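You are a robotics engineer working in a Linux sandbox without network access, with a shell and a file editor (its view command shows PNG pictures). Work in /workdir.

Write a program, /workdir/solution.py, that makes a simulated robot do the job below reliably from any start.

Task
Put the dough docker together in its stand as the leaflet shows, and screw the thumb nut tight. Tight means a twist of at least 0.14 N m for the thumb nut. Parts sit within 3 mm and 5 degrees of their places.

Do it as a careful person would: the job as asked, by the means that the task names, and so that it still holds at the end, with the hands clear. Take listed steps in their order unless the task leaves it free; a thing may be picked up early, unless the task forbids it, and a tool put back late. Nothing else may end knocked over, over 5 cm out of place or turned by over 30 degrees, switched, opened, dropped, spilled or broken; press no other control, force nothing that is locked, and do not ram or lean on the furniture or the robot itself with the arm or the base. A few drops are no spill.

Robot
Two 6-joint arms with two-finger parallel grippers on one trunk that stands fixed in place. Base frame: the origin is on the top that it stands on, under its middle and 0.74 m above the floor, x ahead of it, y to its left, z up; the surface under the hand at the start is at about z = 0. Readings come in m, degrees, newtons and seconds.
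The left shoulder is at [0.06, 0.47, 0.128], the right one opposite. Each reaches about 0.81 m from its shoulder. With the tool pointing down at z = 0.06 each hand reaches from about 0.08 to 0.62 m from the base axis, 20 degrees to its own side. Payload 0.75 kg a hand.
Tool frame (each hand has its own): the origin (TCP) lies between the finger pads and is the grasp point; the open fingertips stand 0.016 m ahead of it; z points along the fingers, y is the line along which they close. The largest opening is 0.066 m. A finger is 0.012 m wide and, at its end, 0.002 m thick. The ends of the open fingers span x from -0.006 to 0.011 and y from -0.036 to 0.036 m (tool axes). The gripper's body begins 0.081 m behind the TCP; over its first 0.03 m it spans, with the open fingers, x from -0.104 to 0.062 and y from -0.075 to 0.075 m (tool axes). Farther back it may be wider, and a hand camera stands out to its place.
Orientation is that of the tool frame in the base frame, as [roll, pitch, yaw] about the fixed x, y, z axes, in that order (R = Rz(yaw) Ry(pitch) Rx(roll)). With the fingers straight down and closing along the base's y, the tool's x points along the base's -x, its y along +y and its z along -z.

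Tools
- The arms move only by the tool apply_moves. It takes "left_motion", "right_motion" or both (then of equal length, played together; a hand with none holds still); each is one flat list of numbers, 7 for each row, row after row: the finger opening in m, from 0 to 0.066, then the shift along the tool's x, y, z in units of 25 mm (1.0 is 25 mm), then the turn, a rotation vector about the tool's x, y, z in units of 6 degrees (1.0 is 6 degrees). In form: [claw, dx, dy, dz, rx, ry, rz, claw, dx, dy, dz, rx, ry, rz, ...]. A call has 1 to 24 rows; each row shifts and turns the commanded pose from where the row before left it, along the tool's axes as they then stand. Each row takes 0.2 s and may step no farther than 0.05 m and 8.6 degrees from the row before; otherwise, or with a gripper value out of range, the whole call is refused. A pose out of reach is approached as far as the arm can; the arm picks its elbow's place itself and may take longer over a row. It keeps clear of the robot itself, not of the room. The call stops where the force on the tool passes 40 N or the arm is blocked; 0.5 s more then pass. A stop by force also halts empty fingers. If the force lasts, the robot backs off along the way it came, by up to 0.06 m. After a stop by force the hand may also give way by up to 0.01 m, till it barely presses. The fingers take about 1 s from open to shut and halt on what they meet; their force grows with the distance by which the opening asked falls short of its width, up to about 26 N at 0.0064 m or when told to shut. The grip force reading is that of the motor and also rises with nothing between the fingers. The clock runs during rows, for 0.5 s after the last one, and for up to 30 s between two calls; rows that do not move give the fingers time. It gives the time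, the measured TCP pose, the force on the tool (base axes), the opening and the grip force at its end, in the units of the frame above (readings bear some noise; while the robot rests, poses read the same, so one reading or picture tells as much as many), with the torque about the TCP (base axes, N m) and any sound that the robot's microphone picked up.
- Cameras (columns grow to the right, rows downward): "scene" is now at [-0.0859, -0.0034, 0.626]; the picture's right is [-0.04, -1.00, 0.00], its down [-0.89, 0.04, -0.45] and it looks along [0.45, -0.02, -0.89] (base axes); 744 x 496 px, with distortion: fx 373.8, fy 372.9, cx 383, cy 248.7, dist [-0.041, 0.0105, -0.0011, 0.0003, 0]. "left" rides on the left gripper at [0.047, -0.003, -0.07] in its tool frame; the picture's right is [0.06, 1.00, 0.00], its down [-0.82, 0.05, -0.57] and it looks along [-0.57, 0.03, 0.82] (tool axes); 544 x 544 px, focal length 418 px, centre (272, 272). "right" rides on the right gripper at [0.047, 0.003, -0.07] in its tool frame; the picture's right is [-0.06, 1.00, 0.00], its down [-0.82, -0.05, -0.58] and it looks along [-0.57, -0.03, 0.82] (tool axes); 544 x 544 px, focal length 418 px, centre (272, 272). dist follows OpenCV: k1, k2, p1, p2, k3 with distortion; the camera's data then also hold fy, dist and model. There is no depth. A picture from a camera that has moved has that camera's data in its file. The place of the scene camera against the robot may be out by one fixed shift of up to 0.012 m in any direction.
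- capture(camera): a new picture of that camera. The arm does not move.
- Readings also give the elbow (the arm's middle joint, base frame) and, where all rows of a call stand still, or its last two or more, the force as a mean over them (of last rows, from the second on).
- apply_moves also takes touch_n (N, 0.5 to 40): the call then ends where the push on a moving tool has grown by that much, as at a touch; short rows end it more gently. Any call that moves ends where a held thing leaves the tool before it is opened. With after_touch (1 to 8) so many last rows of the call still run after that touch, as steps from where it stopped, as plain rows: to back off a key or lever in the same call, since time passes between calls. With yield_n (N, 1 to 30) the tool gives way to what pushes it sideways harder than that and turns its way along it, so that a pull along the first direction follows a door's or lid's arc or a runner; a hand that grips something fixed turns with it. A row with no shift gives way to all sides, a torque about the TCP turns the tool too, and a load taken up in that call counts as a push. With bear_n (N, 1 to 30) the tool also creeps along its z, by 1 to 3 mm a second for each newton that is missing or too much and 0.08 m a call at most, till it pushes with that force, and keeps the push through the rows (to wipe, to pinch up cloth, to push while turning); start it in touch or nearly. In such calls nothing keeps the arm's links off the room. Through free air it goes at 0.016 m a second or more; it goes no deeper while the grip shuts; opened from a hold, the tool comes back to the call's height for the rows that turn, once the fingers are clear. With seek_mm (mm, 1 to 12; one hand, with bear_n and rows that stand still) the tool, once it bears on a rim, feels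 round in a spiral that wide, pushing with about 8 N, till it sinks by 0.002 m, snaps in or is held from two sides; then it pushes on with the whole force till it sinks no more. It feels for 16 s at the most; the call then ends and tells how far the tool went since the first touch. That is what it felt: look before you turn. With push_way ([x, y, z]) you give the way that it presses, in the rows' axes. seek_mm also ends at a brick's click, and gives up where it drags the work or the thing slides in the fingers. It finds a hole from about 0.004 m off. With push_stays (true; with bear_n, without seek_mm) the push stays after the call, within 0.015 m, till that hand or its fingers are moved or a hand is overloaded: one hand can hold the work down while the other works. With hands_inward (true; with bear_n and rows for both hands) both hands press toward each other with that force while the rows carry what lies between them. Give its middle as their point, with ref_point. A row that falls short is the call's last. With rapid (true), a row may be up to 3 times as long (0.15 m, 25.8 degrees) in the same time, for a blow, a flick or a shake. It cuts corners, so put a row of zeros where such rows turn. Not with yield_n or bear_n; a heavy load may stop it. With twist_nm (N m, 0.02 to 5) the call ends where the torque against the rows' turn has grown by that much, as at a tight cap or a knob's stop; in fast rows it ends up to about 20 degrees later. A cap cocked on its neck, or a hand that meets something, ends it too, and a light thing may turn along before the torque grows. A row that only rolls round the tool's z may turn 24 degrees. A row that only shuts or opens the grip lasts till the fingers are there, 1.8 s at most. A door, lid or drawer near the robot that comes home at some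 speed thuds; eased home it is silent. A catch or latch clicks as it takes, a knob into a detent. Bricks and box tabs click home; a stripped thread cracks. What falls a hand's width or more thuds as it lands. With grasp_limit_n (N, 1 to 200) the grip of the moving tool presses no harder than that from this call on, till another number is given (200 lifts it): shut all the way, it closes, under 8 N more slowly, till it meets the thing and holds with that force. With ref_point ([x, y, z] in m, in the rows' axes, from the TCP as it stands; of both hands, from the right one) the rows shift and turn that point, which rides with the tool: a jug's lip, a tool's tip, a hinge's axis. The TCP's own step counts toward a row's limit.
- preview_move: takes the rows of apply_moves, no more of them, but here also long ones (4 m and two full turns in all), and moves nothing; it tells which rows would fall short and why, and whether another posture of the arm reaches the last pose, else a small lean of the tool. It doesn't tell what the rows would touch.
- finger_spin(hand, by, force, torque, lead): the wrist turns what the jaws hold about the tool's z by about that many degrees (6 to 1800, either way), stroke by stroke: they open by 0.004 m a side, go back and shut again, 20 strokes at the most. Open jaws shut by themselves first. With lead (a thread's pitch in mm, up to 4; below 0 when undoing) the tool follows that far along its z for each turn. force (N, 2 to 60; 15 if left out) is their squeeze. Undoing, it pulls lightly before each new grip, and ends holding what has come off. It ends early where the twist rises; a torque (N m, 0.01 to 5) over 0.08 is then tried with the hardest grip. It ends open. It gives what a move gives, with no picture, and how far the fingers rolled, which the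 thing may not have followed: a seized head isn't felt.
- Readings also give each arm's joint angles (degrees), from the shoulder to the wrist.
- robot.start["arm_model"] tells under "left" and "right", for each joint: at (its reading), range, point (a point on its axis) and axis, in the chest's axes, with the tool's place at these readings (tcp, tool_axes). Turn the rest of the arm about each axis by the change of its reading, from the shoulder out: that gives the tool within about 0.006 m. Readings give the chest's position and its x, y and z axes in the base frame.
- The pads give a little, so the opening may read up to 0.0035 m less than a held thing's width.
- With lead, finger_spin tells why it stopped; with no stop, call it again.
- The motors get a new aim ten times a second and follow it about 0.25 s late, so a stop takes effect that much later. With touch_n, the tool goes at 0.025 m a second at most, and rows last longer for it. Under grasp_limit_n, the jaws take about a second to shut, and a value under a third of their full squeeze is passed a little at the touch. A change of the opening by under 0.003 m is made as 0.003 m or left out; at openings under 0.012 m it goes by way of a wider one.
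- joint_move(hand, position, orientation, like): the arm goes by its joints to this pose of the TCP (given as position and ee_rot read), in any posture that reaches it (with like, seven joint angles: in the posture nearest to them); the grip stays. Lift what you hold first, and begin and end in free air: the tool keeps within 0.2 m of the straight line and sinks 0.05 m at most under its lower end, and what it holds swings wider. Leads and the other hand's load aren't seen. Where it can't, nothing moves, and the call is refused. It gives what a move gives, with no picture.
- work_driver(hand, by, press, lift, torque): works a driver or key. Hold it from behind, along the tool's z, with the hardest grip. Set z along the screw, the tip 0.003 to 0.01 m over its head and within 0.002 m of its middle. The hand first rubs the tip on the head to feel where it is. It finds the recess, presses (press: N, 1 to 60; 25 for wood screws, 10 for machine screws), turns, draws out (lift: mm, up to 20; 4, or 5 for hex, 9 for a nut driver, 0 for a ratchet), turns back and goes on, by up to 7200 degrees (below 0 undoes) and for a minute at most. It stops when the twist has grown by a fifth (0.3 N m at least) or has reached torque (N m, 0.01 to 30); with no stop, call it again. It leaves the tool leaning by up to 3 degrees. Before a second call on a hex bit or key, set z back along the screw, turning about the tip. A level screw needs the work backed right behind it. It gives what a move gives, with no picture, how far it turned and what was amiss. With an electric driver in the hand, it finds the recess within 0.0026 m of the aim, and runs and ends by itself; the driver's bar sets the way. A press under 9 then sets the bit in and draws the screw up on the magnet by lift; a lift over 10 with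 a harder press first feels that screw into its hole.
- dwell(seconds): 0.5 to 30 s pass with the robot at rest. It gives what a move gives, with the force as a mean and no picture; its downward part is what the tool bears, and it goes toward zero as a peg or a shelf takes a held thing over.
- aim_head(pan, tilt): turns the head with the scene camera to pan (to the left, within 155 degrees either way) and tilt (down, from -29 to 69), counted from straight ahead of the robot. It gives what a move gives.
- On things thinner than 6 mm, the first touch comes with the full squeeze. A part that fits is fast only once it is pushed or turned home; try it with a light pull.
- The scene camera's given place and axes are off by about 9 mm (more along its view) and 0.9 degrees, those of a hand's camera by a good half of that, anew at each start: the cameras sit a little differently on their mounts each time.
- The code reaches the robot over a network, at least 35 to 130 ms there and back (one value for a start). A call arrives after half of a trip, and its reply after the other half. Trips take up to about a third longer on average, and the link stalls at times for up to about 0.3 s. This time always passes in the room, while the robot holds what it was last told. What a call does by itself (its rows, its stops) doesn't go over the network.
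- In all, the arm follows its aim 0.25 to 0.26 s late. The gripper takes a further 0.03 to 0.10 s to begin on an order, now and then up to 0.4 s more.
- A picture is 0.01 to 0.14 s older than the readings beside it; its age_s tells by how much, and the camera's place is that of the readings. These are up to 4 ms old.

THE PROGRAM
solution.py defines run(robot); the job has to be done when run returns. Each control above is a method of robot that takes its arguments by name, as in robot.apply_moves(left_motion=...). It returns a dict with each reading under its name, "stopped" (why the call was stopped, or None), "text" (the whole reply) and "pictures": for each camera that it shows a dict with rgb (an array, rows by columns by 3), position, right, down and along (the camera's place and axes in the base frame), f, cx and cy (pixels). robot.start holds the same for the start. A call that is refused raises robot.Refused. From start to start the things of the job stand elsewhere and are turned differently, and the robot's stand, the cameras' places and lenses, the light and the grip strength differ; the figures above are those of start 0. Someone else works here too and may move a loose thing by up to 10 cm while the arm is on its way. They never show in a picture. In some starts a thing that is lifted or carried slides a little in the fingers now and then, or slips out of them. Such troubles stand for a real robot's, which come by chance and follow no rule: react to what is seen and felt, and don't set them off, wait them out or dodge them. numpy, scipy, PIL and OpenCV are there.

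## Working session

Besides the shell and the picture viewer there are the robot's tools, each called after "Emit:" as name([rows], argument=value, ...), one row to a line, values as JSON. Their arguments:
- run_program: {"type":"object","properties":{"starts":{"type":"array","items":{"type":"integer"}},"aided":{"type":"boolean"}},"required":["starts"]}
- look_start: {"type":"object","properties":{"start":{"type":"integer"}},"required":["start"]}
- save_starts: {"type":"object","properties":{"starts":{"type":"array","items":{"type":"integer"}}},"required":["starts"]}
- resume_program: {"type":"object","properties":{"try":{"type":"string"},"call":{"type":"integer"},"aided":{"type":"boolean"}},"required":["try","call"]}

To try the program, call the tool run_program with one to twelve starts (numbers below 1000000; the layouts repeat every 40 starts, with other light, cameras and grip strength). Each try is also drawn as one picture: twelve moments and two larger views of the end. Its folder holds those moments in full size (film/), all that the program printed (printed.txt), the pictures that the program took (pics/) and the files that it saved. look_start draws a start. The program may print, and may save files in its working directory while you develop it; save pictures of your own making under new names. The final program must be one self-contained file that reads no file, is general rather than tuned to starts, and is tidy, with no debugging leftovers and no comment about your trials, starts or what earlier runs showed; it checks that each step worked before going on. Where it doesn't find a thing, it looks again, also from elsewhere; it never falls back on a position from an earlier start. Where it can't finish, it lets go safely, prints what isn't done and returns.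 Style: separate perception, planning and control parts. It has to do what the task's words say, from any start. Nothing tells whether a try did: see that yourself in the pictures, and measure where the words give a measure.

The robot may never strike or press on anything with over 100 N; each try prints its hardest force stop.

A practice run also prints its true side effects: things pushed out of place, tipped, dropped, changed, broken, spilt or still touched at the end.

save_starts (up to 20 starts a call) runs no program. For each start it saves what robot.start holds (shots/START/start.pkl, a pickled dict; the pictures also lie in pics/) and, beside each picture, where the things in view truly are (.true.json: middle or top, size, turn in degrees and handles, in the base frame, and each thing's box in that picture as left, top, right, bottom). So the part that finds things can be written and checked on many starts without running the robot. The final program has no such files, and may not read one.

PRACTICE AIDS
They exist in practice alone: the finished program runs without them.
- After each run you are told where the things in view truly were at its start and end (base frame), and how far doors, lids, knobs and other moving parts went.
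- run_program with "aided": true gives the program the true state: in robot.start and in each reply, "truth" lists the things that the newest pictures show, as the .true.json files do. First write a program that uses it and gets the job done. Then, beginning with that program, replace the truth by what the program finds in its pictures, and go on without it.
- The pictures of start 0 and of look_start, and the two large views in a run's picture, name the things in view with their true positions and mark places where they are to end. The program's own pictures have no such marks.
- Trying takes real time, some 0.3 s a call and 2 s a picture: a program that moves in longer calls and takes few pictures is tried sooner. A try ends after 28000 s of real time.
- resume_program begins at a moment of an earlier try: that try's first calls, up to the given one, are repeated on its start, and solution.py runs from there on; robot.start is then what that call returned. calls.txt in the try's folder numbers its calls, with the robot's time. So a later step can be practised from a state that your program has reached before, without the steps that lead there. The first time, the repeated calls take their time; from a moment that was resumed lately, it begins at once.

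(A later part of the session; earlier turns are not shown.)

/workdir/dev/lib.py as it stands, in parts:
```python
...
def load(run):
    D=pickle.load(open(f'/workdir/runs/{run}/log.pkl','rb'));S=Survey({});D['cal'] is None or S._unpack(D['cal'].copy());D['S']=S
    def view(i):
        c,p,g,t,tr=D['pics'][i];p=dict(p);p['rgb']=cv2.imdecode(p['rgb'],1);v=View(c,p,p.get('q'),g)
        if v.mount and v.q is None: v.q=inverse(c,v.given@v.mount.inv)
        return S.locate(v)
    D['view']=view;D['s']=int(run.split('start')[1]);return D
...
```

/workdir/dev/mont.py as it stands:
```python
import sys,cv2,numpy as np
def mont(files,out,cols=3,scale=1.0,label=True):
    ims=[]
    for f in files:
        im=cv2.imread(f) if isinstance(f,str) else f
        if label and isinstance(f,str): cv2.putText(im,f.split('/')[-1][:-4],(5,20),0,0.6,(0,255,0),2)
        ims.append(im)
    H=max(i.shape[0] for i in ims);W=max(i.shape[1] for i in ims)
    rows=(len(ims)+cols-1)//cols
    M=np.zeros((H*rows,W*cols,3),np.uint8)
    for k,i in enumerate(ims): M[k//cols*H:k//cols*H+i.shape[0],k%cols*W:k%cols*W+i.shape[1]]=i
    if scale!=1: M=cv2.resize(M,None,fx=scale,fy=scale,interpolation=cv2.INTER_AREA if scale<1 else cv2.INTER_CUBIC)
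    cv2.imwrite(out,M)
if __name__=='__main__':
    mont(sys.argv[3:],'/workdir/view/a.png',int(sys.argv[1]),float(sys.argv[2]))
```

Emit:
run_program(starts=[423,414,412,417,432,433,436,437,439,434,429,419], aided=true)

```text
start 423: the program ran to its end; ended at 1027 s after 809 calls; force stops 0; side effects: none; picture: runs/031_start423/film.png
truly, at the start (base frame, m): end bush middle [0.052, -0.305, 0.013], turned 146.0 degrees; pin wheel middle [0.0, 0.272, 0.014], turned 18.0 degrees; spacer ring middle [0.098, -0.189, 0.013], turned -36.0 degrees; pin wheel middle [0.076, 0.29, 0.014], turned -91.0 degrees; spacer ring middle [0.231, -0.297, 0.013], turned 38.0 degrees; pin wheel middle [0.096, 0.166, 0.014], turned -72.0 degrees; spacer ring middle [0.088, -0.233, 0.013], turned 74.0 degrees; pin wheel middle [0.166, 0.289, 0.014], turned -91.0 degrees; spacer ring middle [0.156, -0.195, 0.013], turned 13.0 degrees; pin wheel middle [0.177, 0.172, 0.014], turned 18.0 degrees; end bush middle [0.182, -0.242, 0.013], turned 148.0 degrees; thumb nut middle [0.023, -0.157, 0.013], turned -10.0 degrees; dough docker leaflet middle [0.375, 0.036, 0.133], turned -92.0 degrees; docker handle middle [0.167, -0.025, 0.084], turned -90.0 degrees; docker stand middle [0.167, -0.01, 0.045], turned -90.0 degrees; yellow parts board middle [0.107, -0.24, 0.004], turned -90.0 degrees
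truly, at the end (base frame, m): end bush middle [0.167, 0.059, 0.139], turned 66.0 degrees; pin wheel middle [0.167, 0.06, 0.128], turned 116.0 degrees; pin wheel middle [0.167, 0.059, 0.106], turned -3.0 degrees; pin wheel middle [0.167, 0.059, 0.084], turned -34.0 degrees; pin wheel middle [0.167, 0.059, 0.063], turned 85.0 degrees; pin wheel middle [0.167, 0.059, 0.041], turned -57.0 degrees; end bush middle [0.167, 0.059, 0.03], turned 10.0 degrees; thumb nut middle [0.167, 0.06, 0.154], turned -48.0 degrees; blue wheel board middle [0.12, 0.242, 0.004], turned -91.0 degrees; napkin middle [0.312, -0.521, 0.016], its own corners [[0.352, -0.553, 0.001], [0.3, -0.612, 0.016], [0.208, -0.491, 0.001], [0.41, -0.395, 0.001]], 34% lying open; yellow parts board middle [0.107, -0.24, 0.004], turned -90.0 degrees; dough docker leaflet middle [0.375, 0.036, 0.133], turned -92.0 degrees; docker handle middle [0.167, -0.025, 0.084], turned -90.0 degrees; docker stand middle [0.167, -0.01, 0.045], turned -90.0 degrees
The docker is put together; the nut was tightened with 0.20 N m.

start 414: the program ran to its end; ended at 1000 s after 778 calls; force stops 0; side effects: none; picture: runs/031_start414/film.png
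truly, at the start (base frame, m): end bush middle [0.202, -0.234, 0.013], turned 34.0 degrees; pin wheel middle [0.037, 0.21, 0.014], turned -83.0 degrees; spacer ring middle [0.236, -0.289, 0.013], turned 172.0 degrees; pin wheel middle [0.073, 0.3, 0.014], turned -132.0 degrees; spacer ring middle [0.253, -0.209, 0.013], turned -159.0 degrees; pin wheel middle [0.152, 0.15, 0.014], turned -103.0 degrees; spacer ring middle [0.303, -0.316, 0.01], turned 128.0 degrees; pin wheel middle [0.212, 0.287, 0.014], turned -90.0 degrees; spacer ring middle [0.242, -0.167, 0.01], turned 174.0 degrees; pin wheel middle [0.282, 0.141, 0.013], turned -104.0 degrees; end bush middle [0.096, -0.212, 0.013], turned -4.0 degrees; thumb nut middle [0.162, -0.284, 0.017], turned 151.0 degrees; docker handle middle [0.217, -0.024, 0.084], turned -90.0 degrees; dough docker leaflet middle [0.444, 0.069, 0.133], turned -92.0 degrees; docker stand middle [0.217, -0.01, 0.045], turned -90.0 degrees; yellow parts board middle [0.166, -0.243, 0.004], turned -94.0 degrees
truly, at the end (base frame, m): end bush middle [0.218, 0.06, 0.03], turned -152.0 degrees; pin wheel middle [0.217, 0.059, 0.128], turned -120.0 degrees; pin wheel middle [0.217, 0.06, 0.106], turned -31.0 degrees; pin wheel middle [0.217, 0.06, 0.084], turned 60.0 degrees; pin wheel middle [0.218, 0.06, 0.063], turned 118.0 degrees; pin wheel middle [0.217, 0.06, 0.041], turned 86.0 degrees; end bush middle [0.217, 0.059, 0.139], turned -110.0 degrees; thumb nut middle [0.217, 0.06, 0.154], turned 57.0 degrees; yellow parts board middle [0.163, -0.245, 0.004], turned -94.0 degrees; blue wheel board middle [0.167, 0.24, 0.004], turned -90.0 degrees; dough docker leaflet middle [0.444, 0.069, 0.133], turned -92.0 degrees;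 napkin middle [0.362, -0.521, 0.016], its own corners [[0.403, -0.553, 0.001], [0.351, -0.612, 0.016], [0.258, -0.491, 0.001], [0.46, -0.395, 0.001]], 34% lying open; docker handle middle [0.217, -0.025, 0.084], turned -90.0 degrees; docker stand middle [0.217, -0.01, 0.045], turned -90.0 degrees
Setback: there is no thumb nut where one seemed to lie.
The docker is put together; the nut was tightened with 0.21 N m.

start 412: the program ran to its end; ended at 1014 s after 786 calls; force stops 0; side effects: none; picture: runs/031_start412/film.png
truly, at the start (base frame, m): end bush middle [0.271, -0.367, 0.012], turned 43.0 degrees; pin wheel middle [0.079, 0.143, 0.014], turned -90.0 degrees; spacer ring middle [0.133, -0.332, 0.013], turned -119.0 degrees; pin wheel middle [0.026, 0.234, 0.012], turned 102.0 degrees; spacer ring middle [0.272, -0.21, 0.011], turned -108.0 degrees; pin wheel middle [0.179, 0.157, 0.014], turned 147.0 degrees; spacer ring middle [0.049, -0.308, 0.013], turned -106.0 degrees; pin wheel middle [0.176, 0.241, 0.014], turned -14.0 degrees; spacer ring middle [0.18, -0.295, 0.013], turned -177.0 degrees; pin wheel middle [0.284, 0.146, 0.014], turned 79.0 degrees; end bush middle [0.132, -0.229, 0.013], turned -89.0 degrees; thumb nut middle [0.209, -0.372, 0.014], turned -79.0 degrees; yellow parts board middle [0.157, -0.29, 0.004], turned -90.0 degrees; docker handle middle [0.217, -0.074, 0.084], turned -90.0 degrees; napkin middle [0.362, -0.571, 0.016], its own corners [[0.403, -0.603, 0.001], [0.351, -0.662, 0.016], [0.258, -0.541, 0.001], [0.46, -0.445, 0.001]], 34% lying open; docker stand middle [0.217, -0.06, 0.045], turned -90.0 degrees
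truly, at the end (base frame, m): end bush middle [0.217, 0.01, 0.03], turned -121.0 degrees; pin wheel middle [0.217, 0.01, 0.106], turned -30.0 degrees; pin wheel middle [0.217, 0.009, 0.128], turned -89.0 degrees; pin wheel middle [0.217, 0.01, 0.063], turned -91.0 degrees; pin wheel middle [0.217, 0.01, 0.084], turned -85.0 degrees; pin wheel middle [0.217, 0.01, 0.041], turned 59.0 degrees; end bush middle [0.217, 0.009, 0.139], turned 161.0 degrees; thumb nut middle [0.217, 0.01, 0.154], turned 147.0 degrees; yellow parts board middle [0.157, -0.29, 0.004], turned -90.0 degrees; docker handle middle [0.217, -0.075, 0.084], turned -90.0 degrees; blue wheel board middle [0.167, 0.19, 0.004], turned -90.0 degrees; docker stand middle [0.217, -0.06, 0.045], turned -90.0 degrees; dough docker leaflet middle [0.434, 0.02, 0.133], turned -89.0 degrees; napkin middle [0.362, -0.571, 0.016], its own corners [[0.403, -0.603, 0.001], [0.351, -0.662, 0.016], [0.258, -0.541, 0.001], [0.46, -0.445, 0.001]], 34% lying open
Setback: there is no end bush where one seemed to lie.
The docker is put together; the nut was tightened with 0.21 N m.

start 417: the program ran to its end; ended at 1029 s after 770 calls; force stops 0; side effects: none; picture: runs/031_start417/film.png
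truly, at the start (base frame, m): end bush middle [0.122, -0.316, 0.01], turned 154.0 degrees; pin wheel middle [0.02, 0.164, 0.014], turned 2.0 degrees; spacer ring middle [0.17, -0.203, 0.013], turned 1.0 degrees; pin wheel middle [0.085, 0.28, 0.014], turned 86.0 degrees; spacer ring middle [0.228, -0.309, 0.013], turned 16.0 degrees; pin wheel middle [0.111, 0.149, 0.014], turned -94.0 degrees; spacer ring middle [0.233, -0.204, 0.013], turned 106.0 degrees; pin wheel middle [0.159, 0.28, 0.014], turned -87.0 degrees; spacer ring middle [0.046, -0.279, 0.013], turned 40.0 degrees; pin wheel middle [0.206, 0.188, 0.014], turned -87.0 degrees; end bush middle [0.027, -0.208, 0.013], turned 62.0 degrees; thumb nut middle [0.121, -0.24, 0.017], turned -6.0 degrees; dough docker leaflet middle [0.39, 0.049, 0.133], turned -83.0 degrees; docker handle middle [0.167, -0.024, 0.084], turned -90.0 degrees; docker stand middle [0.167, -0.01, 0.045], turned -90.0 degrees; blue wheel board middle [0.116, 0.231, 0.004], turned -87.0 degrees
truly, at the end (base frame, m): pin wheel middle [0.167, 0.059, 0.128], turned 146.0 degrees; pin wheel middle [0.167, 0.06, 0.106], turned -179.0 degrees; pin wheel middle [0.167, 0.06, 0.084], turned -29.0 degrees; pin wheel middle [0.168, 0.06, 0.063], turned -165.0 degrees; pin wheel middle [0.168, 0.06, 0.041], turned -124.0 degrees; end bush middle [0.167, 0.06, 0.139], turned 14.0 degrees; thumb nut middle [0.167, 0.06, 0.154], turned -98.0 degrees; dough docker leaflet middle [0.39, 0.049, 0.133], turned -83.0 degrees; blue wheel board middle [0.116, 0.231, 0.004], turned -87.0 degrees; napkin middle [0.312, -0.521, 0.016], its own corners [[0.353, -0.553, 0.001], [0.301, -0.612, 0.016], [0.208, -0.491, 0.001], [0.41, -0.395, 0.001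]], 34% lying open; yellow parts board middle [0.108, -0.237, 0.004], turned -97.0 degrees; docker handle middle [0.167, -0.025, 0.084], turned -90.0 degrees; docker stand middle [0.167, -0.01, 0.045], turned -90.0 degrees
The docker is put together; the nut was tightened with 0.19 N m.

start 432: the program ran to its end; ended at 1986 s after 1553 calls; force stops 0; side effects: none; picture: runs/031_start432/film.png
truly, at the start (base frame, m): end bush middle [0.151, -0.249, 0.013], turned -65.0 degrees; pin wheel middle [-0.016, 0.253, 0.014], turned 114.0 degrees; spacer ring middle [0.175, -0.186, 0.013], turned -45.0 degrees; pin wheel middle [0.072, 0.287, 0.014], turned -90.0 degrees; spacer ring middle [0.116, -0.302, 0.013], turned 60.0 degrees; pin wheel middle [0.103, 0.147, 0.014], turned 101.0 degrees; spacer ring middle [0.081, -0.21, 0.013], turned -109.0 degrees; pin wheel middle [0.162, 0.287, 0.014], turned -90.0 degrees; spacer ring middle [0.229, -0.159, 0.01], turned 114.0 degrees; pin wheel middle [0.226, 0.153, 0.014], turned -127.0 degrees; end bush middle [-0.023, -0.292, 0.013], turned 118.0 degrees; thumb nut middle [-0.015, -0.2, 0.017], turned 6.0 degrees; dough docker leaflet middle [0.392, 0.003, 0.133], turned -91.0 degrees; docker handle middle [0.167, -0.024, 0.084], turned -90.0 degrees; docker stand middle [0.167, -0.01, 0.045], turned -90.0 degrees; yellow parts board middle [0.107, -0.24, 0.004], turned -90.0 degrees
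truly, at the end (base frame, m): pin wheel middle [0.18, 0.061, 0.139], turned -2.0 degrees; pin wheel middle [0.178, 0.063, 0.117], turned 0.0 degrees; pin wheel middle [0.176, 0.064, 0.096], turned 177.0 degrees; pin wheel middle [0.174, 0.066, 0.074], turned 118.0 degrees; pin wheel middle [0.172, 0.068, 0.052], turned -85.0 degrees; end bush middle [0.181, 0.06, 0.149], turned 29.0 degrees; thumb nut middle [0.12, -0.366, 0.013], turned 140.0 degrees; blue wheel board middle [0.117, 0.24, 0.004], turned -90.0 degrees; napkin middle [0.312, -0.521, 0.016], its own corners [[0.353, -0.553, 0.001], [0.301, -0.612, 0.016], [0.208, -0.491, 0.001], [0.41, -0.395, 0.001]], 34% lying open; yellow parts board middle [0.105, -0.24, 0.004], turned -90.0 degrees; dough docker leaflet middle [0.392, 0.003, 0.133], turned -91.0 degrees; docker handle middle [0.171, -0.019, 0.089], turned -93.0 degrees; docker stand middle [0.167, -0.01, 0.045], turned -90.0 degrees
Setback: the left arm was stopped: stopped in row 8 (left hand): the held thing left the tool; the commanded pose is now the measured one.
Setback: the thumb nut does not go on the axle.
Setback: the thumb nut does not go on the axle.
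Setback: the right arm was stopped: stopped in row 4 (right hand): the held thing left the tool; the commanded pose is now the measured one.
Setback: the right arm was stopped: stopped in row 5 (right hand): the held thing left the tool; the commanded pose is now the measured one.
Setback: there is no thumb nut where one seemed to lie.
Setback: there is no thumb nut where one seemed to lie.
Setback: there is no thumb nut where one seemed to lie.
Setback: there is no thumb nut where one seemed to lie.
Setback: there is no thumb nut where one seemed to lie.
Setback: the thumb nut does not go on the axle.
Setback: the thumb nut does not go on the axle.
Setback: the right arm was stopped: stopped in row 4 (right hand): the held thing left the tool; the commanded pose is now the measured one.
Not finished: the thumb nut could not be put on. Still to be fitted: thumb nut.

start 433: the program ran to its end; ended at 962 s after 735 calls; force stops 0; side effects: none; picture: runs/031_start433/film.png
truly, at the start (base frame, m): end bush middle [0.065, -0.211, 0.011], turned 65.0 degrees; pin wheel middle [0.079, 0.143, 0.014], turned -90.0 degrees; spacer ring middle [0.205, -0.371, 0.01], turned 162.0 degrees; pin wheel middle [0.101, 0.254, 0.014], turned 80.0 degrees; spacer ring middle [0.112, -0.296, 0.013], turned 125.0 degrees; pin wheel middle [0.147, 0.102, 0.014], turned 7.0 degrees; spacer ring middle [0.288, -0.219, 0.013], turned -103.0 degrees; pin wheel middle [0.212, 0.237, 0.014], turned -90.0 degrees; spacer ring middle [0.267, -0.371, 0.01], turned -29.0 degrees; pin wheel middle [0.255, 0.143, 0.014], turned -90.0 degrees; end bush middle [0.194, -0.248, 0.013], turned -142.0 degrees; thumb nut middle [0.06, -0.277, 0.017], turned 101.0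 degrees; docker handle middle [0.217, -0.074, 0.084], turned -90.0 degrees; dough docker leaflet middle [0.438, -0.003, 0.133], turned -87.0 degrees; docker stand middle [0.217, -0.06, 0.045], turned -90.0 degrees; blue wheel board middle [0.167, 0.19, 0.004], turned -90.0 degrees
truly, at the end (base frame, m): end bush middle [0.217, 0.01, 0.139], turned 41.0 degrees; pin wheel middle [0.217, 0.01, 0.128], turned -31.0 degrees; pin wheel middle [0.217, 0.01, 0.106], turned 177.0 degrees; pin wheel middle [0.217, 0.01, 0.084], turned 95.0 degrees; pin wheel middle [0.218, 0.01, 0.063], turned 176.0 degrees; pin wheel middle [0.217, 0.01, 0.041], turned 118.0 degrees; thumb nut middle [0.217, 0.01, 0.154], turned -6.0 degrees; yellow parts board middle [0.164, -0.291, 0.004], turned -89.0 degrees; docker handle middle [0.217, -0.075, 0.084], turned -90.0 degrees; blue wheel board middle [0.167, 0.19, 0.004], turned -90.0 degrees; docker stand middle [0.217, -0.06, 0.045], turned -90.0 degrees; napkin middle [0.362, -0.571, 0.016], its own corners [[0.403, -0.603, 0.001], [0.351, -0.662, 0.016], [0.258, -0.541, 0.001], [0.46, -0.445, 0.001]], 34% lying open; dough docker leaflet middle [0.438, -0.003, 0.133], turned -87.0 degrees
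Setback: there is no pin wheel where one seemed to lie.
The docker is put together; the nut was tightened with 0.20 N m.

start 436: the program ran to its end; ended at 977 s after 771 calls; force stops 0; side effects: none; picture: runs/031_start436/film.png
truly, at the start (base frame, m): end bush middle [0.253, -0.224, 0.013], turned 44.0 degrees; pin wheel middle [0.034, 0.132, 0.014], turned 96.0 degrees; spacer ring middle [0.048, -0.222, 0.013], turned -107.0 degrees; pin wheel middle [0.068, 0.24, 0.014], turned 45.0 degrees; spacer ring middle [0.132, -0.353, 0.013], turned 125.0 degrees; pin wheel middle [0.177, 0.108, 0.014], turned -137.0 degrees; spacer ring middle [0.11, -0.252, 0.013], turned 43.0 degrees; pin wheel middle [0.192, 0.204, 0.014], turned -164.0 degrees; spacer ring middle [0.281, -0.372, 0.01], turned 16.0 degrees; pin wheel middle [0.272, 0.144, 0.014], turned -82.0 degrees; end bush middle [0.02, -0.304, 0.013], turned -171.0 degrees; thumb nut middle [0.194, -0.204, 0.014], turned -101.0 degrees; dough docker leaflet middle [0.437, 0.034, 0.133], turned -95.0 degrees; docker handle middle [0.217, -0.074, 0.084], turned -90.0 degrees; docker stand middle [0.217, -0.06, 0.045], turned -90.0 degrees; yellow parts board middle [0.156, -0.282, 0.004], turned -97.0 degrees
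truly, at the end (base frame, m): end bush middle [0.217, 0.01, 0.03], turned 79.0 degrees; pin wheel middle [0.217, 0.01, 0.128], turned -121.0 degrees; pin wheel middle [0.217, 0.01, 0.106], turned 123.0 degrees; pin wheel middle [0.217, 0.01, 0.084], turned -28.0 degrees; pin wheel middle [0.217, 0.01, 0.063], turned 98.0 degrees; pin wheel middle [0.217, 0.01, 0.041], turned 151.0 degrees; end bush middle [0.217, 0.01, 0.139], turned 68.0 degrees; thumb nut middle [0.217, 0.01, 0.154], turned -54.0 degrees; docker handle middle [0.217, -0.075, 0.084], turned -90.0 degrees; yellow parts board middle [0.155, -0.282, 0.004], turned -97.0 degrees; blue wheel board middle [0.157, 0.189, 0.004], turned -83.0 degrees; docker stand middle [0.217, -0.06, 0.045], turned -90.0 degrees; dough docker leaflet middle [0.437, 0.034, 0.133], turned -95.0 degrees; napkin middle [0.362, -0.571, 0.016], its own corners [[0.403, -0.603, 0.001], [0.351, -0.662, 0.016], [0.258, -0.541, 0.001], [0.46, -0.445, 0.001]], 34% lying open
The docker is put together; the nut was tightened with 0.21 N m.

start 437: the program ran to its end; ended at 2323 s after 1932 calls; force stops 0; side effects: none; picture: runs/031_start437/film.png
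truly, at the start (base frame, m): end bush middle [0.259, -0.232, 0.013], turned 113.0 degrees; pin wheel middle [0.031, 0.3, 0.014], turned -19.0 degrees; spacer ring middle [0.137, -0.186, 0.013], turned -27.0 degrees; pin wheel middle [0.049, 0.225, 0.014], turned 12.0 degrees; spacer ring middle [0.05, -0.109, 0.009], turned 27.0 degrees; pin wheel middle [0.165, 0.226, 0.014], turned -86.0 degrees; spacer ring middle [0.023, -0.273, 0.01], turned -115.0 degrees; pin wheel middle [0.214, 0.313, 0.014], turned 41.0 degrees; spacer ring middle [0.228, -0.124, 0.013], turned 126.0 degrees; pin wheel middle [0.24, 0.211, 0.014], turned -94.0 degrees; end bush middle [0.132, -0.109, 0.01], turned 40.0 degrees; thumb nut middle [0.037, -0.192, 0.017], turned -12.0 degrees; docker handle middle [0.217, 0.026, 0.084], turned -90.0 degrees; dough docker leaflet middle [0.445, 0.041, 0.133], turned -83.0 degrees; docker stand middle [0.217, 0.04, 0.045], turned -90.0 degrees; yellow parts board middle [0.156, -0.19, 0.004], turned -88.0 degrees
truly, at the end (base frame, m): end bush middle [0.222, 0.086, 0.045], turned -111.0 degrees; pin wheel middle [0.199, 0.074, 0.139], turned -179.0 degrees; pin wheel middle [0.204, 0.077, 0.118], turned 121.0 degrees; pin wheel middle [0.21, 0.079, 0.097], turned -88.0 degrees; pin wheel middle [0.215, 0.082, 0.076], turned 33.0 degrees; pin wheel middle [0.22, 0.085, 0.055], turned -23.0 degrees; end bush middle [0.197, 0.073, 0.149], turned -140.0 degrees; thumb nut middle [0.323, -0.223, 0.009], turned 9.0 degrees; blue wheel board middle [0.162, 0.273, 0.004], turned -86.0 degrees; napkin middle [0.362, -0.471, 0.016], its own corners [[0.403, -0.503, 0.001], [0.351, -0.562, 0.016], [0.258, -0.441, 0.001], [0.46, -0.345, 0.001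]], 34% lying open; yellow parts board middle [0.157, -0.189, 0.004], turned -88.0 degrees; docker handle middle [0.215, -0.004, 0.088], turned -86.0 degrees; dough docker leaflet middle [0.445, 0.041, 0.133], turned -83.0 degrees; docker stand middle [0.217, 0.04, 0.045], turned -90.0 degrees
Setback: the right arm finds no way.
Setback: the thumb nut does not go on the axle.
Setback: the thumb nut does not go on the axle.
Setback: the thumb nut does not go on the axle.
Setback: the thumb nut does not go on the axle.
Setback: the right arm was stopped: stopped in row 18 (right hand): the held thing left the tool; the commanded pose is now the measured one.
Setback: the fingers did not get round the thumb nut.
Setback: the thumb nut does not go on the axle.
Setback: the thumb nut does not go on the axle.
Setback: the thumb nut does not go on the axle.
Setback: the right arm was stopped: stopped in row 6 (right hand): the held thing left the tool; the commanded pose is now the measured one.
Setback: the thumb nut does not go on the axle.
Setback: the right arm was stopped: stopped in row 16 (right hand): the held thing left the tool; the commanded pose is now the measured one.
Not finished: the thumb nut could not be put on. Still to be fitted: thumb nut.

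start 439: the program ran to its end; ended at 1038 s after 781 calls; force stops 0; side effects: none; picture: runs/031_start439/film.png
truly, at the start (base frame, m): end bush middle [0.039, -0.26, 0.013], turned 146.0 degrees; pin wheel middle [0.023, 0.177, 0.011], turned -90.0 degrees; spacer ring middle [0.212, -0.22, 0.013], turned -9.0 degrees; pin wheel middle [0.104, 0.209, 0.014], turned -94.0 degrees; spacer ring middle [0.289, -0.342, 0.01], turned 151.0 degrees; pin wheel middle [0.122, 0.122, 0.014], turned 69.0 degrees; spacer ring middle [0.295, -0.273, 0.01], turned 119.0 degrees; pin wheel middle [0.21, 0.241, 0.014], turned -86.0 degrees; spacer ring middle [0.128, -0.212, 0.013], turned -82.0 degrees; pin wheel middle [0.26, 0.121, 0.014], turned -17.0 degrees; end bush middle [0.072, -0.323, 0.013], turned 54.0 degrees; thumb nut middle [0.162, -0.334, 0.017], turned 107.0 degrees; napkin middle [0.362, -0.571, 0.016], its own corners [[0.402, -0.603, 0.001], [0.35, -0.662, 0.016], [0.258, -0.541, 0.001], [0.46, -0.445, 0.001]], 34% lying open; dough docker leaflet middle [0.446, -0.081, 0.133], turned -92.0 degrees; yellow parts board middle [0.153, -0.285, 0.004], turned -95.0 degrees; docker handle middle [0.217, -0.075, 0.084], turned -90.0 degrees
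truly, at the end (base frame, m): end bush middle [0.217, 0.009, 0.139], turned 72.0 degrees; pin wheel middle [0.217, 0.009, 0.128], turned 32.0 degrees; pin wheel middle [0.217, 0.009, 0.106], turned 0.0 degrees; pin wheel middle [0.217, 0.01, 0.084], turned 118.0 degrees; pin wheel middle [0.217, 0.009, 0.063], turned 152.0 degrees; pin wheel middle [0.218, 0.01, 0.041], turned 35.0 degrees; end bush middle [0.218, 0.009, 0.03], turned -96.0 degrees; thumb nut middle [0.217, 0.009, 0.154], turned -69.0 degrees; yellow parts board middle [0.152, -0.286, 0.004], turned -95.0 degrees; docker handle middle [0.217, -0.075, 0.084], turned -90.0 degrees; blue wheel board middle [0.168, 0.191, 0.004], turned -86.0 degrees; dough docker leaflet middle [0.446, -0.081, 0.133], turned -92.0 degrees; docker stand middle [0.217, -0.06, 0.045], turned -90.0 degrees; napkin middle [0.362, -0.571, 0.016], its own corners [[0.402, -0.603, 0.001], [0.35, -0.662, 0.016], [0.258, -0.541, 0.001], [0.46, -0.445, 0.001]], 34% lying open
The docker is put together; the nut was tightened with 0.22 N m.

start 434: the program ran to its end; ended at 1211 s after 1003 calls; force stops 0; side effects: none; picture: runs/031_start434/film.png
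truly, at the start (base frame, m): end bush middle [0.047, -0.22, 0.013], turned 138.0 degrees; pin wheel middle [-0.017, 0.237, 0.014], turned 7.0 degrees; spacer ring middle [0.17, -0.197, 0.013], turned 90.0 degrees; pin wheel middle [0.072, 0.287, 0.014], turned -90.0 degrees; spacer ring middle [0.174, -0.305, 0.013], turned 82.0 degrees; pin wheel middle [0.12, 0.146, 0.014], turned 89.0 degrees; spacer ring middle [0.097, -0.171, 0.013], turned 104.0 degrees; pin wheel middle [0.162, 0.287, 0.014], turned -90.0 degrees; spacer ring middle [0.229, -0.175, 0.013], turned -138.0 degrees; pin wheel middle [0.205, 0.193, 0.014], turned -90.0 degrees; end bush middle [-0.036, -0.302, 0.01], turned -162.0 degrees; thumb nut middle [0.075, -0.281, 0.017], turned -172.0 degrees; docker handle middle [0.167, -0.025, 0.084], turned -90.0 degrees; dough docker leaflet middle [0.388, -0.004, 0.133], turned -86.0 degrees; docker stand middle [0.167, -0.01, 0.045], turned -90.0 degrees; blue wheel board middle [0.117, 0.24, 0.004], turned -90.0 degrees
truly, at the end (base frame, m): pin wheel middle [0.168, 0.06, 0.128], turned 118.0 degrees; pin wheel middle [0.167, 0.06, 0.106], turned -1.0 degrees; pin wheel middle [0.168, 0.06, 0.084], turned 151.0 degrees; pin wheel middle [0.167, 0.06, 0.063], turned 93.0 degrees; pin wheel middle [0.167, 0.06, 0.041], turned -178.0 degrees; end bush middle [0.168, 0.06, 0.139], turned 44.0 degrees; thumb nut middle [0.167, 0.06, 0.154], turned 88.0 degrees; blue wheel board middle [0.117, 0.24, 0.004], turned -90.0 degrees; yellow parts board middle [0.107, -0.24, 0.004], turned -90.0 degrees; napkin middle [0.312, -0.521, 0.016], its own corners [[0.352, -0.553, 0.001], [0.3, -0.612, 0.016], [0.208, -0.491, 0.001], [0.41, -0.395, 0.001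]], 34% lying open; docker handle middle [0.167, -0.025, 0.084], turned -90.0 degrees; dough docker leaflet middle [0.388, -0.004, 0.133], turned -86.0 degrees; docker stand middle [0.167, -0.01, 0.045], turned -90.0 degrees
Setback: there is no end bush where one seemed to lie.
Setback: the end bush does not sit well in the fingers.
Setback: the fingers did not get round the nut.
The docker is put together; the nut was tightened with 0.20 N m.

start 429: the program ran to its end; ended at 1120 s after 892 calls; force stops 0; side effects: none; picture: runs/031_start429/film.png
truly, at the start (base frame, m): end bush middle [0.186, -0.167, 0.013], turned 129.0 degrees; pin wheel middle [0.115, 0.149, 0.014], turned 142.0 degrees; spacer ring middle [0.219, -0.274, 0.013], turned -137.0 degrees; pin wheel middle [0.072, 0.287, 0.014], turned -90.0 degrees; spacer ring middle [-0.026, -0.314, 0.01], turned 131.0 degrees; pin wheel middle [0.004, 0.269, 0.014], turned 0.0 degrees; spacer ring middle [0.006, -0.241, 0.013], turned -40.0 degrees; pin wheel middle [0.148, 0.295, 0.014], turned 110.0 degrees; spacer ring middle [0.149, -0.241, 0.013], turned 13.0 degrees; pin wheel middle [0.218, 0.2, 0.014], turned -122.0 degrees; end bush middle [0.107, -0.326, 0.01], turned 109.0 degrees; thumb nut middle [0.083, -0.218, 0.017], turned 65.0 degrees; docker handle middle [0.167, -0.025, 0.084], turned -90.0 degrees; dough docker leaflet middle [0.389, 0.01, 0.133], turned -88.0 degrees; docker stand middle [0.167, -0.01, 0.045], turned -90.0 degrees; yellow parts board middle [0.109, -0.244, 0.004], turned -83.0 degrees
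truly, at the end (base frame, m): end bush middle [0.168, 0.061, 0.03], turned 90.0 degrees; pin wheel middle [0.168, 0.061, 0.084], turned -106.0 degrees; pin wheel middle [0.168, 0.06, 0.128], turned 0.0 degrees; pin wheel middle [0.168, 0.06, 0.106], turned 177.0 degrees; pin wheel middle [0.168, 0.061, 0.063], turned -92.0 degrees; pin wheel middle [0.168, 0.061, 0.041], turned -162.0 degrees; end bush middle [0.168, 0.06, 0.139], turned -51.0 degrees; thumb nut middle [0.167, 0.06, 0.154], turned -12.0 degrees; yellow parts board middle [0.121, -0.245, 0.004], turned -82.0 degrees; blue wheel board middle [0.117, 0.24, 0.004], turned -90.0 degrees; napkin middle [0.312, -0.521, 0.016], its own corners [[0.352, -0.553, 0.001], [0.3, -0.612, 0.016], [0.208, -0.491, 0.001], [0.41, -0.395, 0.001]], 34% lying open; docker handle middle [0.167, -0.024, 0.084], turned -90.0 degrees; dough docker leaflet middle [0.389, 0.01, 0.133], turned -88.0 degrees; docker stand middle [0.167, -0.01, 0.045], turned -90.0 degrees
Setback: the left arm was stopped: stopped in row 4 (left hand): the held thing left the tool; the commanded pose is now the measured one.
Setback: the right arm was stopped: out of reach.
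Setback: the right arm was stopped: out of reach.
The docker is put together; the nut was tightened with 0.22 N m.

start 419: the program ran to its end; ended at 1058 s after 815 calls; force stops 0; side effects: none; picture: runs/031_start419/film.png
truly, at the start (base frame, m): end bush middle [0.087, -0.322, 0.01], turned -59.0 degrees; pin wheel middle [0.016, 0.273, 0.014], turned -74.0 degrees; spacer ring middle [0.168, -0.313, 0.013], turned 29.0 degrees; pin wheel middle [0.098, 0.29, 0.014], turned -176.0 degrees; spacer ring middle [0.137, -0.224, 0.013], turned -50.0 degrees; pin wheel middle [0.09, 0.157, 0.014], turned -109.0 degrees; spacer ring middle [0.098, -0.205, 0.013], turned -14.0 degrees; pin wheel middle [0.175, 0.295, 0.014], turned -55.0 degrees; spacer ring middle [0.199, -0.171, 0.013], turned -102.0 degrees; pin wheel middle [0.233, 0.205, 0.014], turned -118.0 degrees; end bush middle [-0.006, -0.308, 0.013], turned -48.0 degrees; thumb nut middle [-0.022, -0.168, 0.017], turned -68.0 degrees; dough docker leaflet middle [0.388, -0.005, 0.133], turned -92.0 degrees; docker handle middle [0.167, -0.025, 0.084], turned -90.0 degrees; docker stand middle [0.167, -0.01, 0.045], turned -90.0 degrees; yellow parts board middle [0.107, -0.24, 0.004], turned -90.0 degrees
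truly, at the end (base frame, m): end bush middle [0.167, 0.06, 0.03], turned 160.0 degrees; pin wheel middle [0.167, 0.06, 0.128], turned 59.0 degrees; pin wheel middle [0.167, 0.06, 0.084], turned -61.0 degrees; pin wheel middle [0.167, 0.06, 0.106], turned -64.0 degrees; pin wheel middle [0.167, 0.06, 0.063], turned 123.0 degrees; pin wheel middle [0.167, 0.06, 0.041], turned -92.0 degrees; end bush middle [0.167, 0.06, 0.139], turned -140.0 degrees; thumb nut middle [0.167, 0.06, 0.154], turned -172.0 degrees; yellow parts board middle [0.107, -0.24, 0.004], turned -90.0 degrees; napkin middle [0.312, -0.521, 0.016], its own corners [[0.352, -0.553, 0.001], [0.3, -0.612, 0.016], [0.208, -0.491, 0.001], [0.41, -0.395, 0.001]], 34% lying open; blue wheel board middle [0.117, 0.24, 0.004], turned -90.0 degrees; docker handle middle [0.167, -0.025, 0.084], turned -90.0 degrees; dough docker leaflet middle [0.388, -0.005, 0.133], turned -92.0 degrees; docker stand middle [0.167, -0.01, 0.045], turned -90.0 degrees
The docker is put together; the nut was tightened with 0.19 N m.
```

```bash
cd /workdir/dev; cat lib.py; cat > t67.py <<'EOF'
from lib import *
for r in sys.argv[1:]:
    D=load(r);last=None
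    for i,(c,p,g,t,tr) in enumerate(D['pics']):
        if not tr: continue
        h=[x for x in tr if 'handle' in x['name']]
        if h:
            v=np.array(h[0]['centre'])
            if last is None or np.linalg.norm(v-last)>0.0012: print(r,i,t,c,h[0]['centre'],h[0]['yaw'],h[0].get('tilt'));last=v
EOF
python3 t67.py 031_start432 031_start437
```

```text
import glob,pickle,json,sys,time
sys.path.insert(0,'/workdir/dev')
_src=''.join(open(f).read() for f in sorted(glob.glob('/workdir/dev/src/*.py')))
open('/workdir/dev/_all.py','w').write(_src)
from _all import *
import _all
from mont import mont
np.set_printoptions(precision=4,suppress=True,linewidth=170)
def bgr(v,g=1.0): return (255*(np.clip(v.image[:,:,::-1],0,255)/255)**g).astype(np.uint8).copy()
def dots(im,px,c=(0,255,0),k=1):
    for p in np.asarray(px).reshape(-1,2):
        if abs(p).max()<5000: cv2.circle(im,(int(((p[0]+0.5)*k-0.5)*16),int(((p[1]+0.5)*k-0.5)*16)),14,c,-1,cv2.LINE_AA,4)
def truth(s): return json.load(open(f'/workdir/shots/{s%40}/pics/000_scene.true.json'))['things']
def start(s): return pickle.load(open(f'/workdir/shots/{s}/start.pkl','rb'))
def true_parts(s):
    T=truth(s);out=[]
    S=true_survey(s)
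    for t in T:
        k=[k for k in KINDS if k.name==t['name']]
        if not k: continue
        c=np.array(t['centre']);R=rot(EZ*t['yaw']*DEG)
        if t['tilt']>3:
            best=None
            for n in ('blue','yellow'):
                F=S.frame(n);l=F.inv@c;h=np.array(SLABS[n][:2])/2
                d=np.abs(l[:2])-h;i=np.argmax(d)
                if best is None or d[i]<best[0]: best=(d[i],F.R[:,i]*np.sign(l[i]))
            R=rot(np.cross(EZ,best[1])*t['tilt']*DEG)@R
        out.append(Part(k[0],Pose(c,R)))
    return out
def true_survey(s):
    cal=pickle.load(open('/workdir/dev/scene_cal.pkl','rb'));S=Survey({});S._unpack(cal[s%40].copy());T=truth(s)
    for n in ('blue','yellow','stand','leaflet'):
        t=[t for t in T if n in t['name']]
        if t:
            t=t[0];yaw=wrap(t['yaw']*DEG+math.pi/2,math.pi)
            S.places[n]=np.r_[np.array(t['centre'][:2])-(heading(yaw)[:2]*0.0965 if n=='leaflet' else 0),yaw]
    return S
def load(run):
    D=pickle.load(open(f'/workdir/runs/{run}/log.pkl','rb'));S=Survey({});D['cal'] is None or S._unpack(D['cal'].copy());D['S']=S
    def view(i):
        c,p,g,t,tr=D['pics'][i];p=dict(p);p['rgb']=cv2.imdecode(p['rgb'],1);v=View(c,p,p.get('q'),g)
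        if v.mount and v.q is None: v.q=inverse(c,v.given@v.mount.inv)
        return S.locate(v)
    D['view']=view;D['s']=int(run.split('start')[1]);return D
def runs(n): return sorted((r.split('/')[-1] for r in glob.glob(f'/workdir/runs/{n:03d}_start*')),key=lambda r:int(r.split('start')[1]))
def draw_part(v,part,camera=None,r=60,k=2,text=''):
    fr=(camera or v.pose).inv@part.pose;c=v.pixels(fr.p)
    im=cv2.resize(cv2.getRectSubPix(bgr(v),(2*r,2*r),tuple(map(float,c))),None,fx=k,fy=k,interpolation=cv2.INTER_CUBIC)
    for o,col in ((silhouette,(0,255,0)),(face_lines,(255,0,255))):
        px=v.pixels(fr@o(part.kind,fr.inv.p)[0]);dots(im,px[v.sees(px)]-c+r-0.5,col,k)
    cv2.putText(im,text,(2,12),0,0.42,(0,0,0),3);cv2.putText(im,text,(2,12),0,0.42,(255,255,255),1)
    return im
031_start432 0 15.0 left [0.167, -0.024, 0.084] -90.0 0
031_start432 129 888.2 right [0.171, -0.025, 0.098] -94.0 14
031_start432 130 892.0 right [0.164, -0.043, 0.093] -86.0 10
031_start432 131 895.5 right [0.169, -0.05, 0.09] -94.0 9
031_start432 132 899.7 right [0.165, 0.002, 0.091] -89.0 5
031_start432 134 911.4 right [0.171, -0.019, 0.089] -93.0 7
031_start437 0 14.4 left [0.217, 0.026, 0.084] -90.0 0
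031_start437 75 464.4 right [0.216, 0.025, 0.084] -90.0 1
031_start437 126 791.0 right [0.215, 0.003, 0.089] -87.0 6
031_start437 127 793.8 right [0.215, 0.007, 0.09] -87.0 5
031_start437 128 796.6 right [0.218, 0.007, 0.089] -91.0 6
031_start437 228 1258.3 right [0.217, 0.006, 0.089] -90.0 6
031_start437 238 1298.8 right [0.218, 0.005, 0.089] -91.0 6
031_start437 255 1387.4 right [0.218, 0.004, 0.088] -91.0 6
031_start437 260 1408.5 right [0.215, 0.004, 0.088] -86.0 13
031_start437 261 1411.7 right [0.217, 0.003, 0.089] -88.0 11
031_start437 265 1428.9 right [0.215, 0.003, 0.088] -86.0 13
031_start437 347 1808.5 right [0.216, -0.004, 0.088] -87.0 14
```

```bash
cd /workdir/runs; awk '$1>=840 && $1<=900' 031_start432/say.txt | cut -c1-220; echo; awk '$1>=745 && $1<=800' 031_start437/say.txt | cut -c1-220
```

```text
840 #122 ===== 11 thumb nut [  -7.  -192.5   14. ] s0.09 loose 1
850 #124 inspect right [  -8.5 -198.5   16.6] off [-1.5 -6.   2.6] tilt 0 s0.74 2
853 #124   grasp True 42.0 [ 70.  -4. 144.  58.  56.  54.]
854 #125   again [ 0.1 -0.7  0.9] s0.72
857 #125   settle [ 1.  -0.8 -0.   0.1  0.5 -0.1]
859 #125   gap 25.7 expect p[ 2.6 -0.4 11.7] lean 40.5 roll 0.1 s0.00
863 #126   held p[ 2.5  0.  12. ] lean 41.1 roll 0.0 s0.81 gap 25.1
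866 #126 at axle [ 70.   5. 100.  33.  42. 136.] [array([ 4., 25., 51.]), array([  6., -25.,  53.])]
867 #127   held p[ 2.3  0.  12.1] lean 40.3 roll -0.9 s0.76 gap 25.1
867 #127   tip [-0.4  0.9  0. ] 33.8
870 #127   settle [ 0.5  1.1  0.3  0.7 -0.2 -0.3]
871 #127   settle [ 0.7  0.6  0.1  0.5 -0.3 -0.2]
872 #127   settle [ 1.2  1.2  4.   0.5 -0.2 -0.2]
873 #127   settle [-0.2  1.1  2.   0.1 -0.3  0. ]
874 #127   settle [-0.8 -0.7  0.5 -0.5  0.1  0. ]
876 #127   settle [0.5 1.3 2.4 0.3 0.2 0.9]
876 #127   settle [-0.4  0.9  2.1 -0.2  0.1  0.6]
877 #127   settle [ 0.4  1.3  1.4 -0.5 -0.3 -0.1]
878 #127   settle [ 1.  -0.4 -0.5 -1.1 -0.3 -0.2]
878 #127   hover [ 1.  -0.4 -3.5]
879 #127   down [ 0.4 -0.3  0.7] [3.3, 6.7, 6.3]
880 #127   down [ 0.8 -0.6  1. ] [2.9, 4.4, 8.3]
881 #127   down [ 1.2 -0.4  1.1] [3.2, 5.4, 8.7]
882 #128   held p[ 2.4 -0.  11.8] lean 44.3 roll 0.6 s0.70 gap 25.1
882 #128   on [-1.1  0.3 -0.8]
886 #128 at axle [ 65.   8.  97.  42.  42. 125.] [array([  4., -26.,  53.]), array([ 4., 25., 54.])]
888 #129   held p[ 5.   0.1 12.6] lean 18.5 roll 1.2 s0.70 gap 25.1
888 #129   tip [-4.4  2.3  0. ] 3.3
892 #130   held p[ 5.1  0.  13. ] lean 18.9 roll 1.1 s0.67 gap 24.8
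892 #130   tip [-4.5 -2.7  0. ] 3.4
896 #131   held p[ 5. -0. 13.] lean 18.4 roll 1.1 s0.76 gap 24.8
896 #131   tip [3.3 6.1 0. ] 1.2
900 #132   held p[ 5.   0.2 12.6] lean 19.1 roll 0.3 s0.68 gap 24.8
900 #132   tip [-7.2 -3.2  0. ] 3.1

746 #118 stack [-0.9 -0.5  1. ] s0.71 sight 23
750 #119 ===== 11 thumb nut [  32. -182.   14.] s0.15 loose 1
758 #121 inspect right [  40.4 -189.    16.6] off [ 8.4 -7.   2.6] tilt 0 s0.68 2
762 #121   grasp True 42.0 [ 69.  -9. 141.  43.  50.  68.]
763 #122   again [-0.4 -0.7  0.4] s0.74
765 #122   settle [ 1.  -0.3  0.6  0.3 -0.3 -0.2]
767 #122   gap 25.4 expect p[ 3.   0.2 11.5] lean 30.1 roll -0.4 s0.00
771 #123   held p[ 2.8  0.1 10.6] lean 29.6 roll -0.3 s0.76 gap 25.0
774 #123 at axle [ 72.  23.  69.  12.  61. 156.] [array([ 6., 20., 45.]), array([15., 10., 50.])]
776 #124   held p[ 2.7  0.2 10.2] lean 29.7 roll -0.4 s0.74 gap 25.0
776 #124   tip [ 1.1 -0.9  0. ] 29.6
778 #124   settle [-1.2  1.9 -1.5  0.6  0.   0.2]
779 #124   settle [ 0.5  1.3  2.7  0.9 -0.  -0.1]
780 #124   settle [-0.6 -0.6  3.1  0.2 -0.1 -0.1]
781 #124   settle [-0.9  0.7  5.6  0.5 -0.2 -0.2]
782 #124   settle [-1.7  0.9  5.   0.3 -0.6 -0.3]
783 #124   settle [-1.7 -0.1  1.3  0.  -0.7 -0.3]
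784 #124   settle [-0.3  0.8  1.6  0.2 -0.8 -0.7]
784 #124   settle [-0.5 -0.2  1.6 -0.  -0.8 -0.6]
784 #124   hover [-0.5 -0.2 -1.4]
786 #124   down [ 0.5 -0.4 -1.5] [-1.4, -5.3, 7.7]
786 #124   down [ 2.3 -1.  -1.2] [-0.3, 0.3, 3.2]
787 #125   held p[ 3.   0.1 10. ] lean 28.9 roll 0.2 s0.74 gap 25.0
787 #125   on [-2.8  1.2  1.6]
790 #125 at axle [ 70.  23.  70.  12.  61. 155.] [array([15.,  5., 49.]), array([ 7., 20., 45.])]
791 #126   held p[3.3 0.1 9.8] lean 28.6 roll 0.3 s0.69 gap 25.0
791 #126   tip [-2.1 -2.8  0. ] 2.0
794 #127   held p[ 3.3  0.  10. ] lean 28.3 roll 0.9 s0.68 gap 25.0
794 #127   tip [-3.  -4.5  0. ] 4.0
797 #128   held p[ 2.6 -0.1 10.9] lean 28.3 roll 1.2 s0.81 gap 25.0
797 #128   tip [ 6.  -6.4  0. ] 3.3
799 #129   held p[ 2.5 -0.1 10.9] lean 28.1 roll 1.3 s0.79 gap 25.0
799 #129   tip [-2.9  3.6  0. ] 2.8
```

```bash
cd /workdir/dev; cat t65.py t51.py; python3 t65.py 28 31 2>&1 | tail -30
```

```text
from lib import *
D=load('028_start412')
for h,t,before,goal,cmd,q,speed,n in D['log']:
    if 944<t<956: print('%.1f'%t,n,'want',((goal-before)/DEG).round(2),'lead',((cmd-goal)/DEG).round(2),'err',((q-goal)/DEG).round(2))
import re
for n in (26,28):
  for run in runs(n):
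    L=open(f'/workdir/runs/{run}/say.txt').read().split('\n');H={'r':[],'l':[]};hand=None;out=[]
    for k,l in enumerate(L):
        if ' inspect ' in l: hand=l.split()[3][0]
        if 'hover' in l:
            f=lambda s:np.array(re.search(r'\[([^\]]*)\]',s)[1].split(),float)
            e=f(l);on=[m for m in L[k:k+12] if '   on ' in m]
            out.append('%s%.1f%s'%(hand,np.hypot(*e[:2]),'' if on and f(on[0])[2]<-9 else '*'))
    print(run,' '.join(out))
from lib import *
import re
for n in (18,19,23,26):
  for run in runs(n):
    txt=open(f'/workdir/runs/{run}/say.txt').read()
    i=txt.find('===== 11 thumb')
    if i<0: continue
    D=pickle.load(open(f'/workdir/runs/{run}/log.pkl','rb'))
    L=txt[i:].split('\n');sq=lambda s:re.sub(r'\s+',' ',s).replace('[ ','[')
    for k,l in enumerate(L):
        if '   on ' in l:
            ax=[m for m in L[:k] if 'at axle' in m][-1];tip=[m for m in L[:k] if '  tip ' in m][-1];hov=[m for m in L[:k] if 'hover' in m][-1];held=L[k-1]
            pic=int(l.split()[1][1:]);tr=[t for p in D['pics'][pic+1:pic+3] for t in (p[4] or []) if 'nut' in t['name']]
            print(run[1:3],run[9:],sq(ax.split('axle')[1].split(']')[0]).replace('.',''),'| lean',held.split('lean')[1][:5],'| tip',sq(tip.split('tip')[1]),'| hov',sq(hov.split('hover')[1]),'| on',sq(l.split('on')[1]),'|',(tr[0]['centre'],tr[0]['tilt']) if tr else '')
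949.8 1 want [-0.23  0.    0.   -0.08  0.15 -0.09] lead [ 0.36 -1.09 -1.    0.08  0.28  0.55] err [ 0.17  0.02  0.01  0.22 -0.13 -0.05]
950.6 1 want [-0.19  0.    0.   -0.17  0.12 -0.01] lead [ 0.36 -1.09 -1.    0.08  0.28  0.55] err [ 0.22 -0.05  0.22  0.08 -0.22  0.15]
951.4 1 want [-0.18  0.36  0.   -0.16  0.01 -0.15] lead [ 0.36  0.01 -1.    0.08  0.16  0.55] err [ 0.14 -0.24  0.26  0.29 -0.23 -0.03]
952.5 2 want [-0.14  0.76  0.   -0.26  0.01 -0.12] lead [ 0.36  0.01 -1.    0.08  0.16  0.56] err [ 0.14 -0.41 -0.05  0.31 -0.08  0.04]
953.5 2 want [-0.14  0.72  0.   -0.32  0.18 -0.08] lead [ 0.36  0.15 -1.    0.08  0.28  0.56] err [ 0.17 -0.74  0.02  0.2  -0.24  0.17]
954.5 2 want [-0.16  0.72  0.   -0.22  0.21 -0.15] lead [ 0.36  0.15 -1.    0.08  0.28  0.56] err [ 0.14 -0.69 -0.04  0.23 -0.19  0.13]
026_start242 r0.2 l0.5 r2.3 l0.1 r0.9 l0.3 r0.5 l0.8 r1.9 l0.5 r1.2 r1.1*
026_start243 r0.4 l0.1 r0.2 l0.1 r0.7 l1.5 r0.2 l0.4 r2.2 l1.9 r0.4 r1.9*
026_start248 r1.1 l0.2 r0.4 l0.9 r0.3 l0.1 r0.8 l0.6 r1.9 l0.5 r0.6 r0.5*
026_start258 r0.5 l0.7 r1.2 l0.1 r2.6 l0.4 r1.1 l0.9 r0.7 l0.3 r0.5 r1.0*
026_start259 r2.1 l0.8 r0.3 l0.3 r0.2 l0.4 r0.4 l0.7 r0.0 l0.5 r1.2 r2.1*
026_start266 r0.9 l0.1 r1.2 l0.6 r0.5 l0.6 r0.4 l0.8
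026_start268 r0.6 l0.3 r1.3 l0.3 r1.1 l1.1 r0.8 l0.7 r0.8 l0.9 r1.3 r1.0*
026_start278 r1.0 l0.9 r0.8 l0.3 r0.3 l0.6 r0.6 l1.3 r1.0 l1.1 r1.1 r0.2*
026_start280 r0.4 l0.6 r0.1 l0.4 r2.5 l0.8 r0.8 l0.1 r0.2 l1.2 r1.4 r1.2*
026_start375 r1.0 l1.1 r0.6 l1.1 r0.2 l0.5 r0.8 l0.7
026_start389 r0.5 l0.7 r0.6 l0.6 r0.6 l1.5 r0.1 l0.6 r0.9 l0.2 r0.2 r0.1*
026_start394 r0.5 l0.5 r0.3 l0.5 r0.5 l0.8 r0.7 l0.9 r0.7 l3.1* l0.4 r0.4 r1.0*
028_start405 r1.5 l1.5 r0.7 l1.5 r0.3 l0.6 r1.0 l0.6 r0.6 l1.5 r1.3 r0.9*
028_start406 r0.3 l0.5 r1.1 l0.3 r0.7 l1.2 r0.7 l0.6 r0.2 l1.1 r0.9 r0.6*
028_start412 r1.7 l0.9 r0.5 l1.6 r0.3 l1.1 r0.6 l0.5 r1.4 l0.7 r1.2* r0.9 r2.0*
028_start414 r1.2 l1.1* l1.5* l0.8* l0.6* l0.4* l0.3* l1.1* l0.7*
028_start415 r0.1 l0.2 r0.2 l0.6 r0.9 l0.4 r0.1 l1.2 r0.9 l1.7 r0.9 r0.5*
028_start416 r1.1 l0.8 r1.1 l0.1 r2.8 l0.5 r0.9 l1.5 r0.9 l0.8 r0.5 r1.1*
028_start417 r0.4 l0.2 r0.4 l0.6 r1.6 l0.2 r0.9 l0.5 r2.3 l0.9 r0.9 r1.3*
028_start420 r1.4 l0.7 r0.6 l0.2 r1.2 l0.3 r1.1 l1.3 r0.8 l1.2 r0.4 r1.6*
028_start421 r0.5 l1.6 r0.1* r0.8 l0.9 r1.5 l0.7 r1.0 l1.1 r0.9 l1.4 r0.9 r1.3*
028_start422 r1.7 l0.8* r0.7 l0.6 r0.4 l0.8 r0.9 l0.5* l1.4 r1.0 l0.7 r1.0 r0.2*
028_start423 
028_start427 r0.6 l2.0 r2.5 l0.9 r0.3 l0.9 r0.9 l0.4 r0.5 l0.1 r0.5 r0.6* l1.5*
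```

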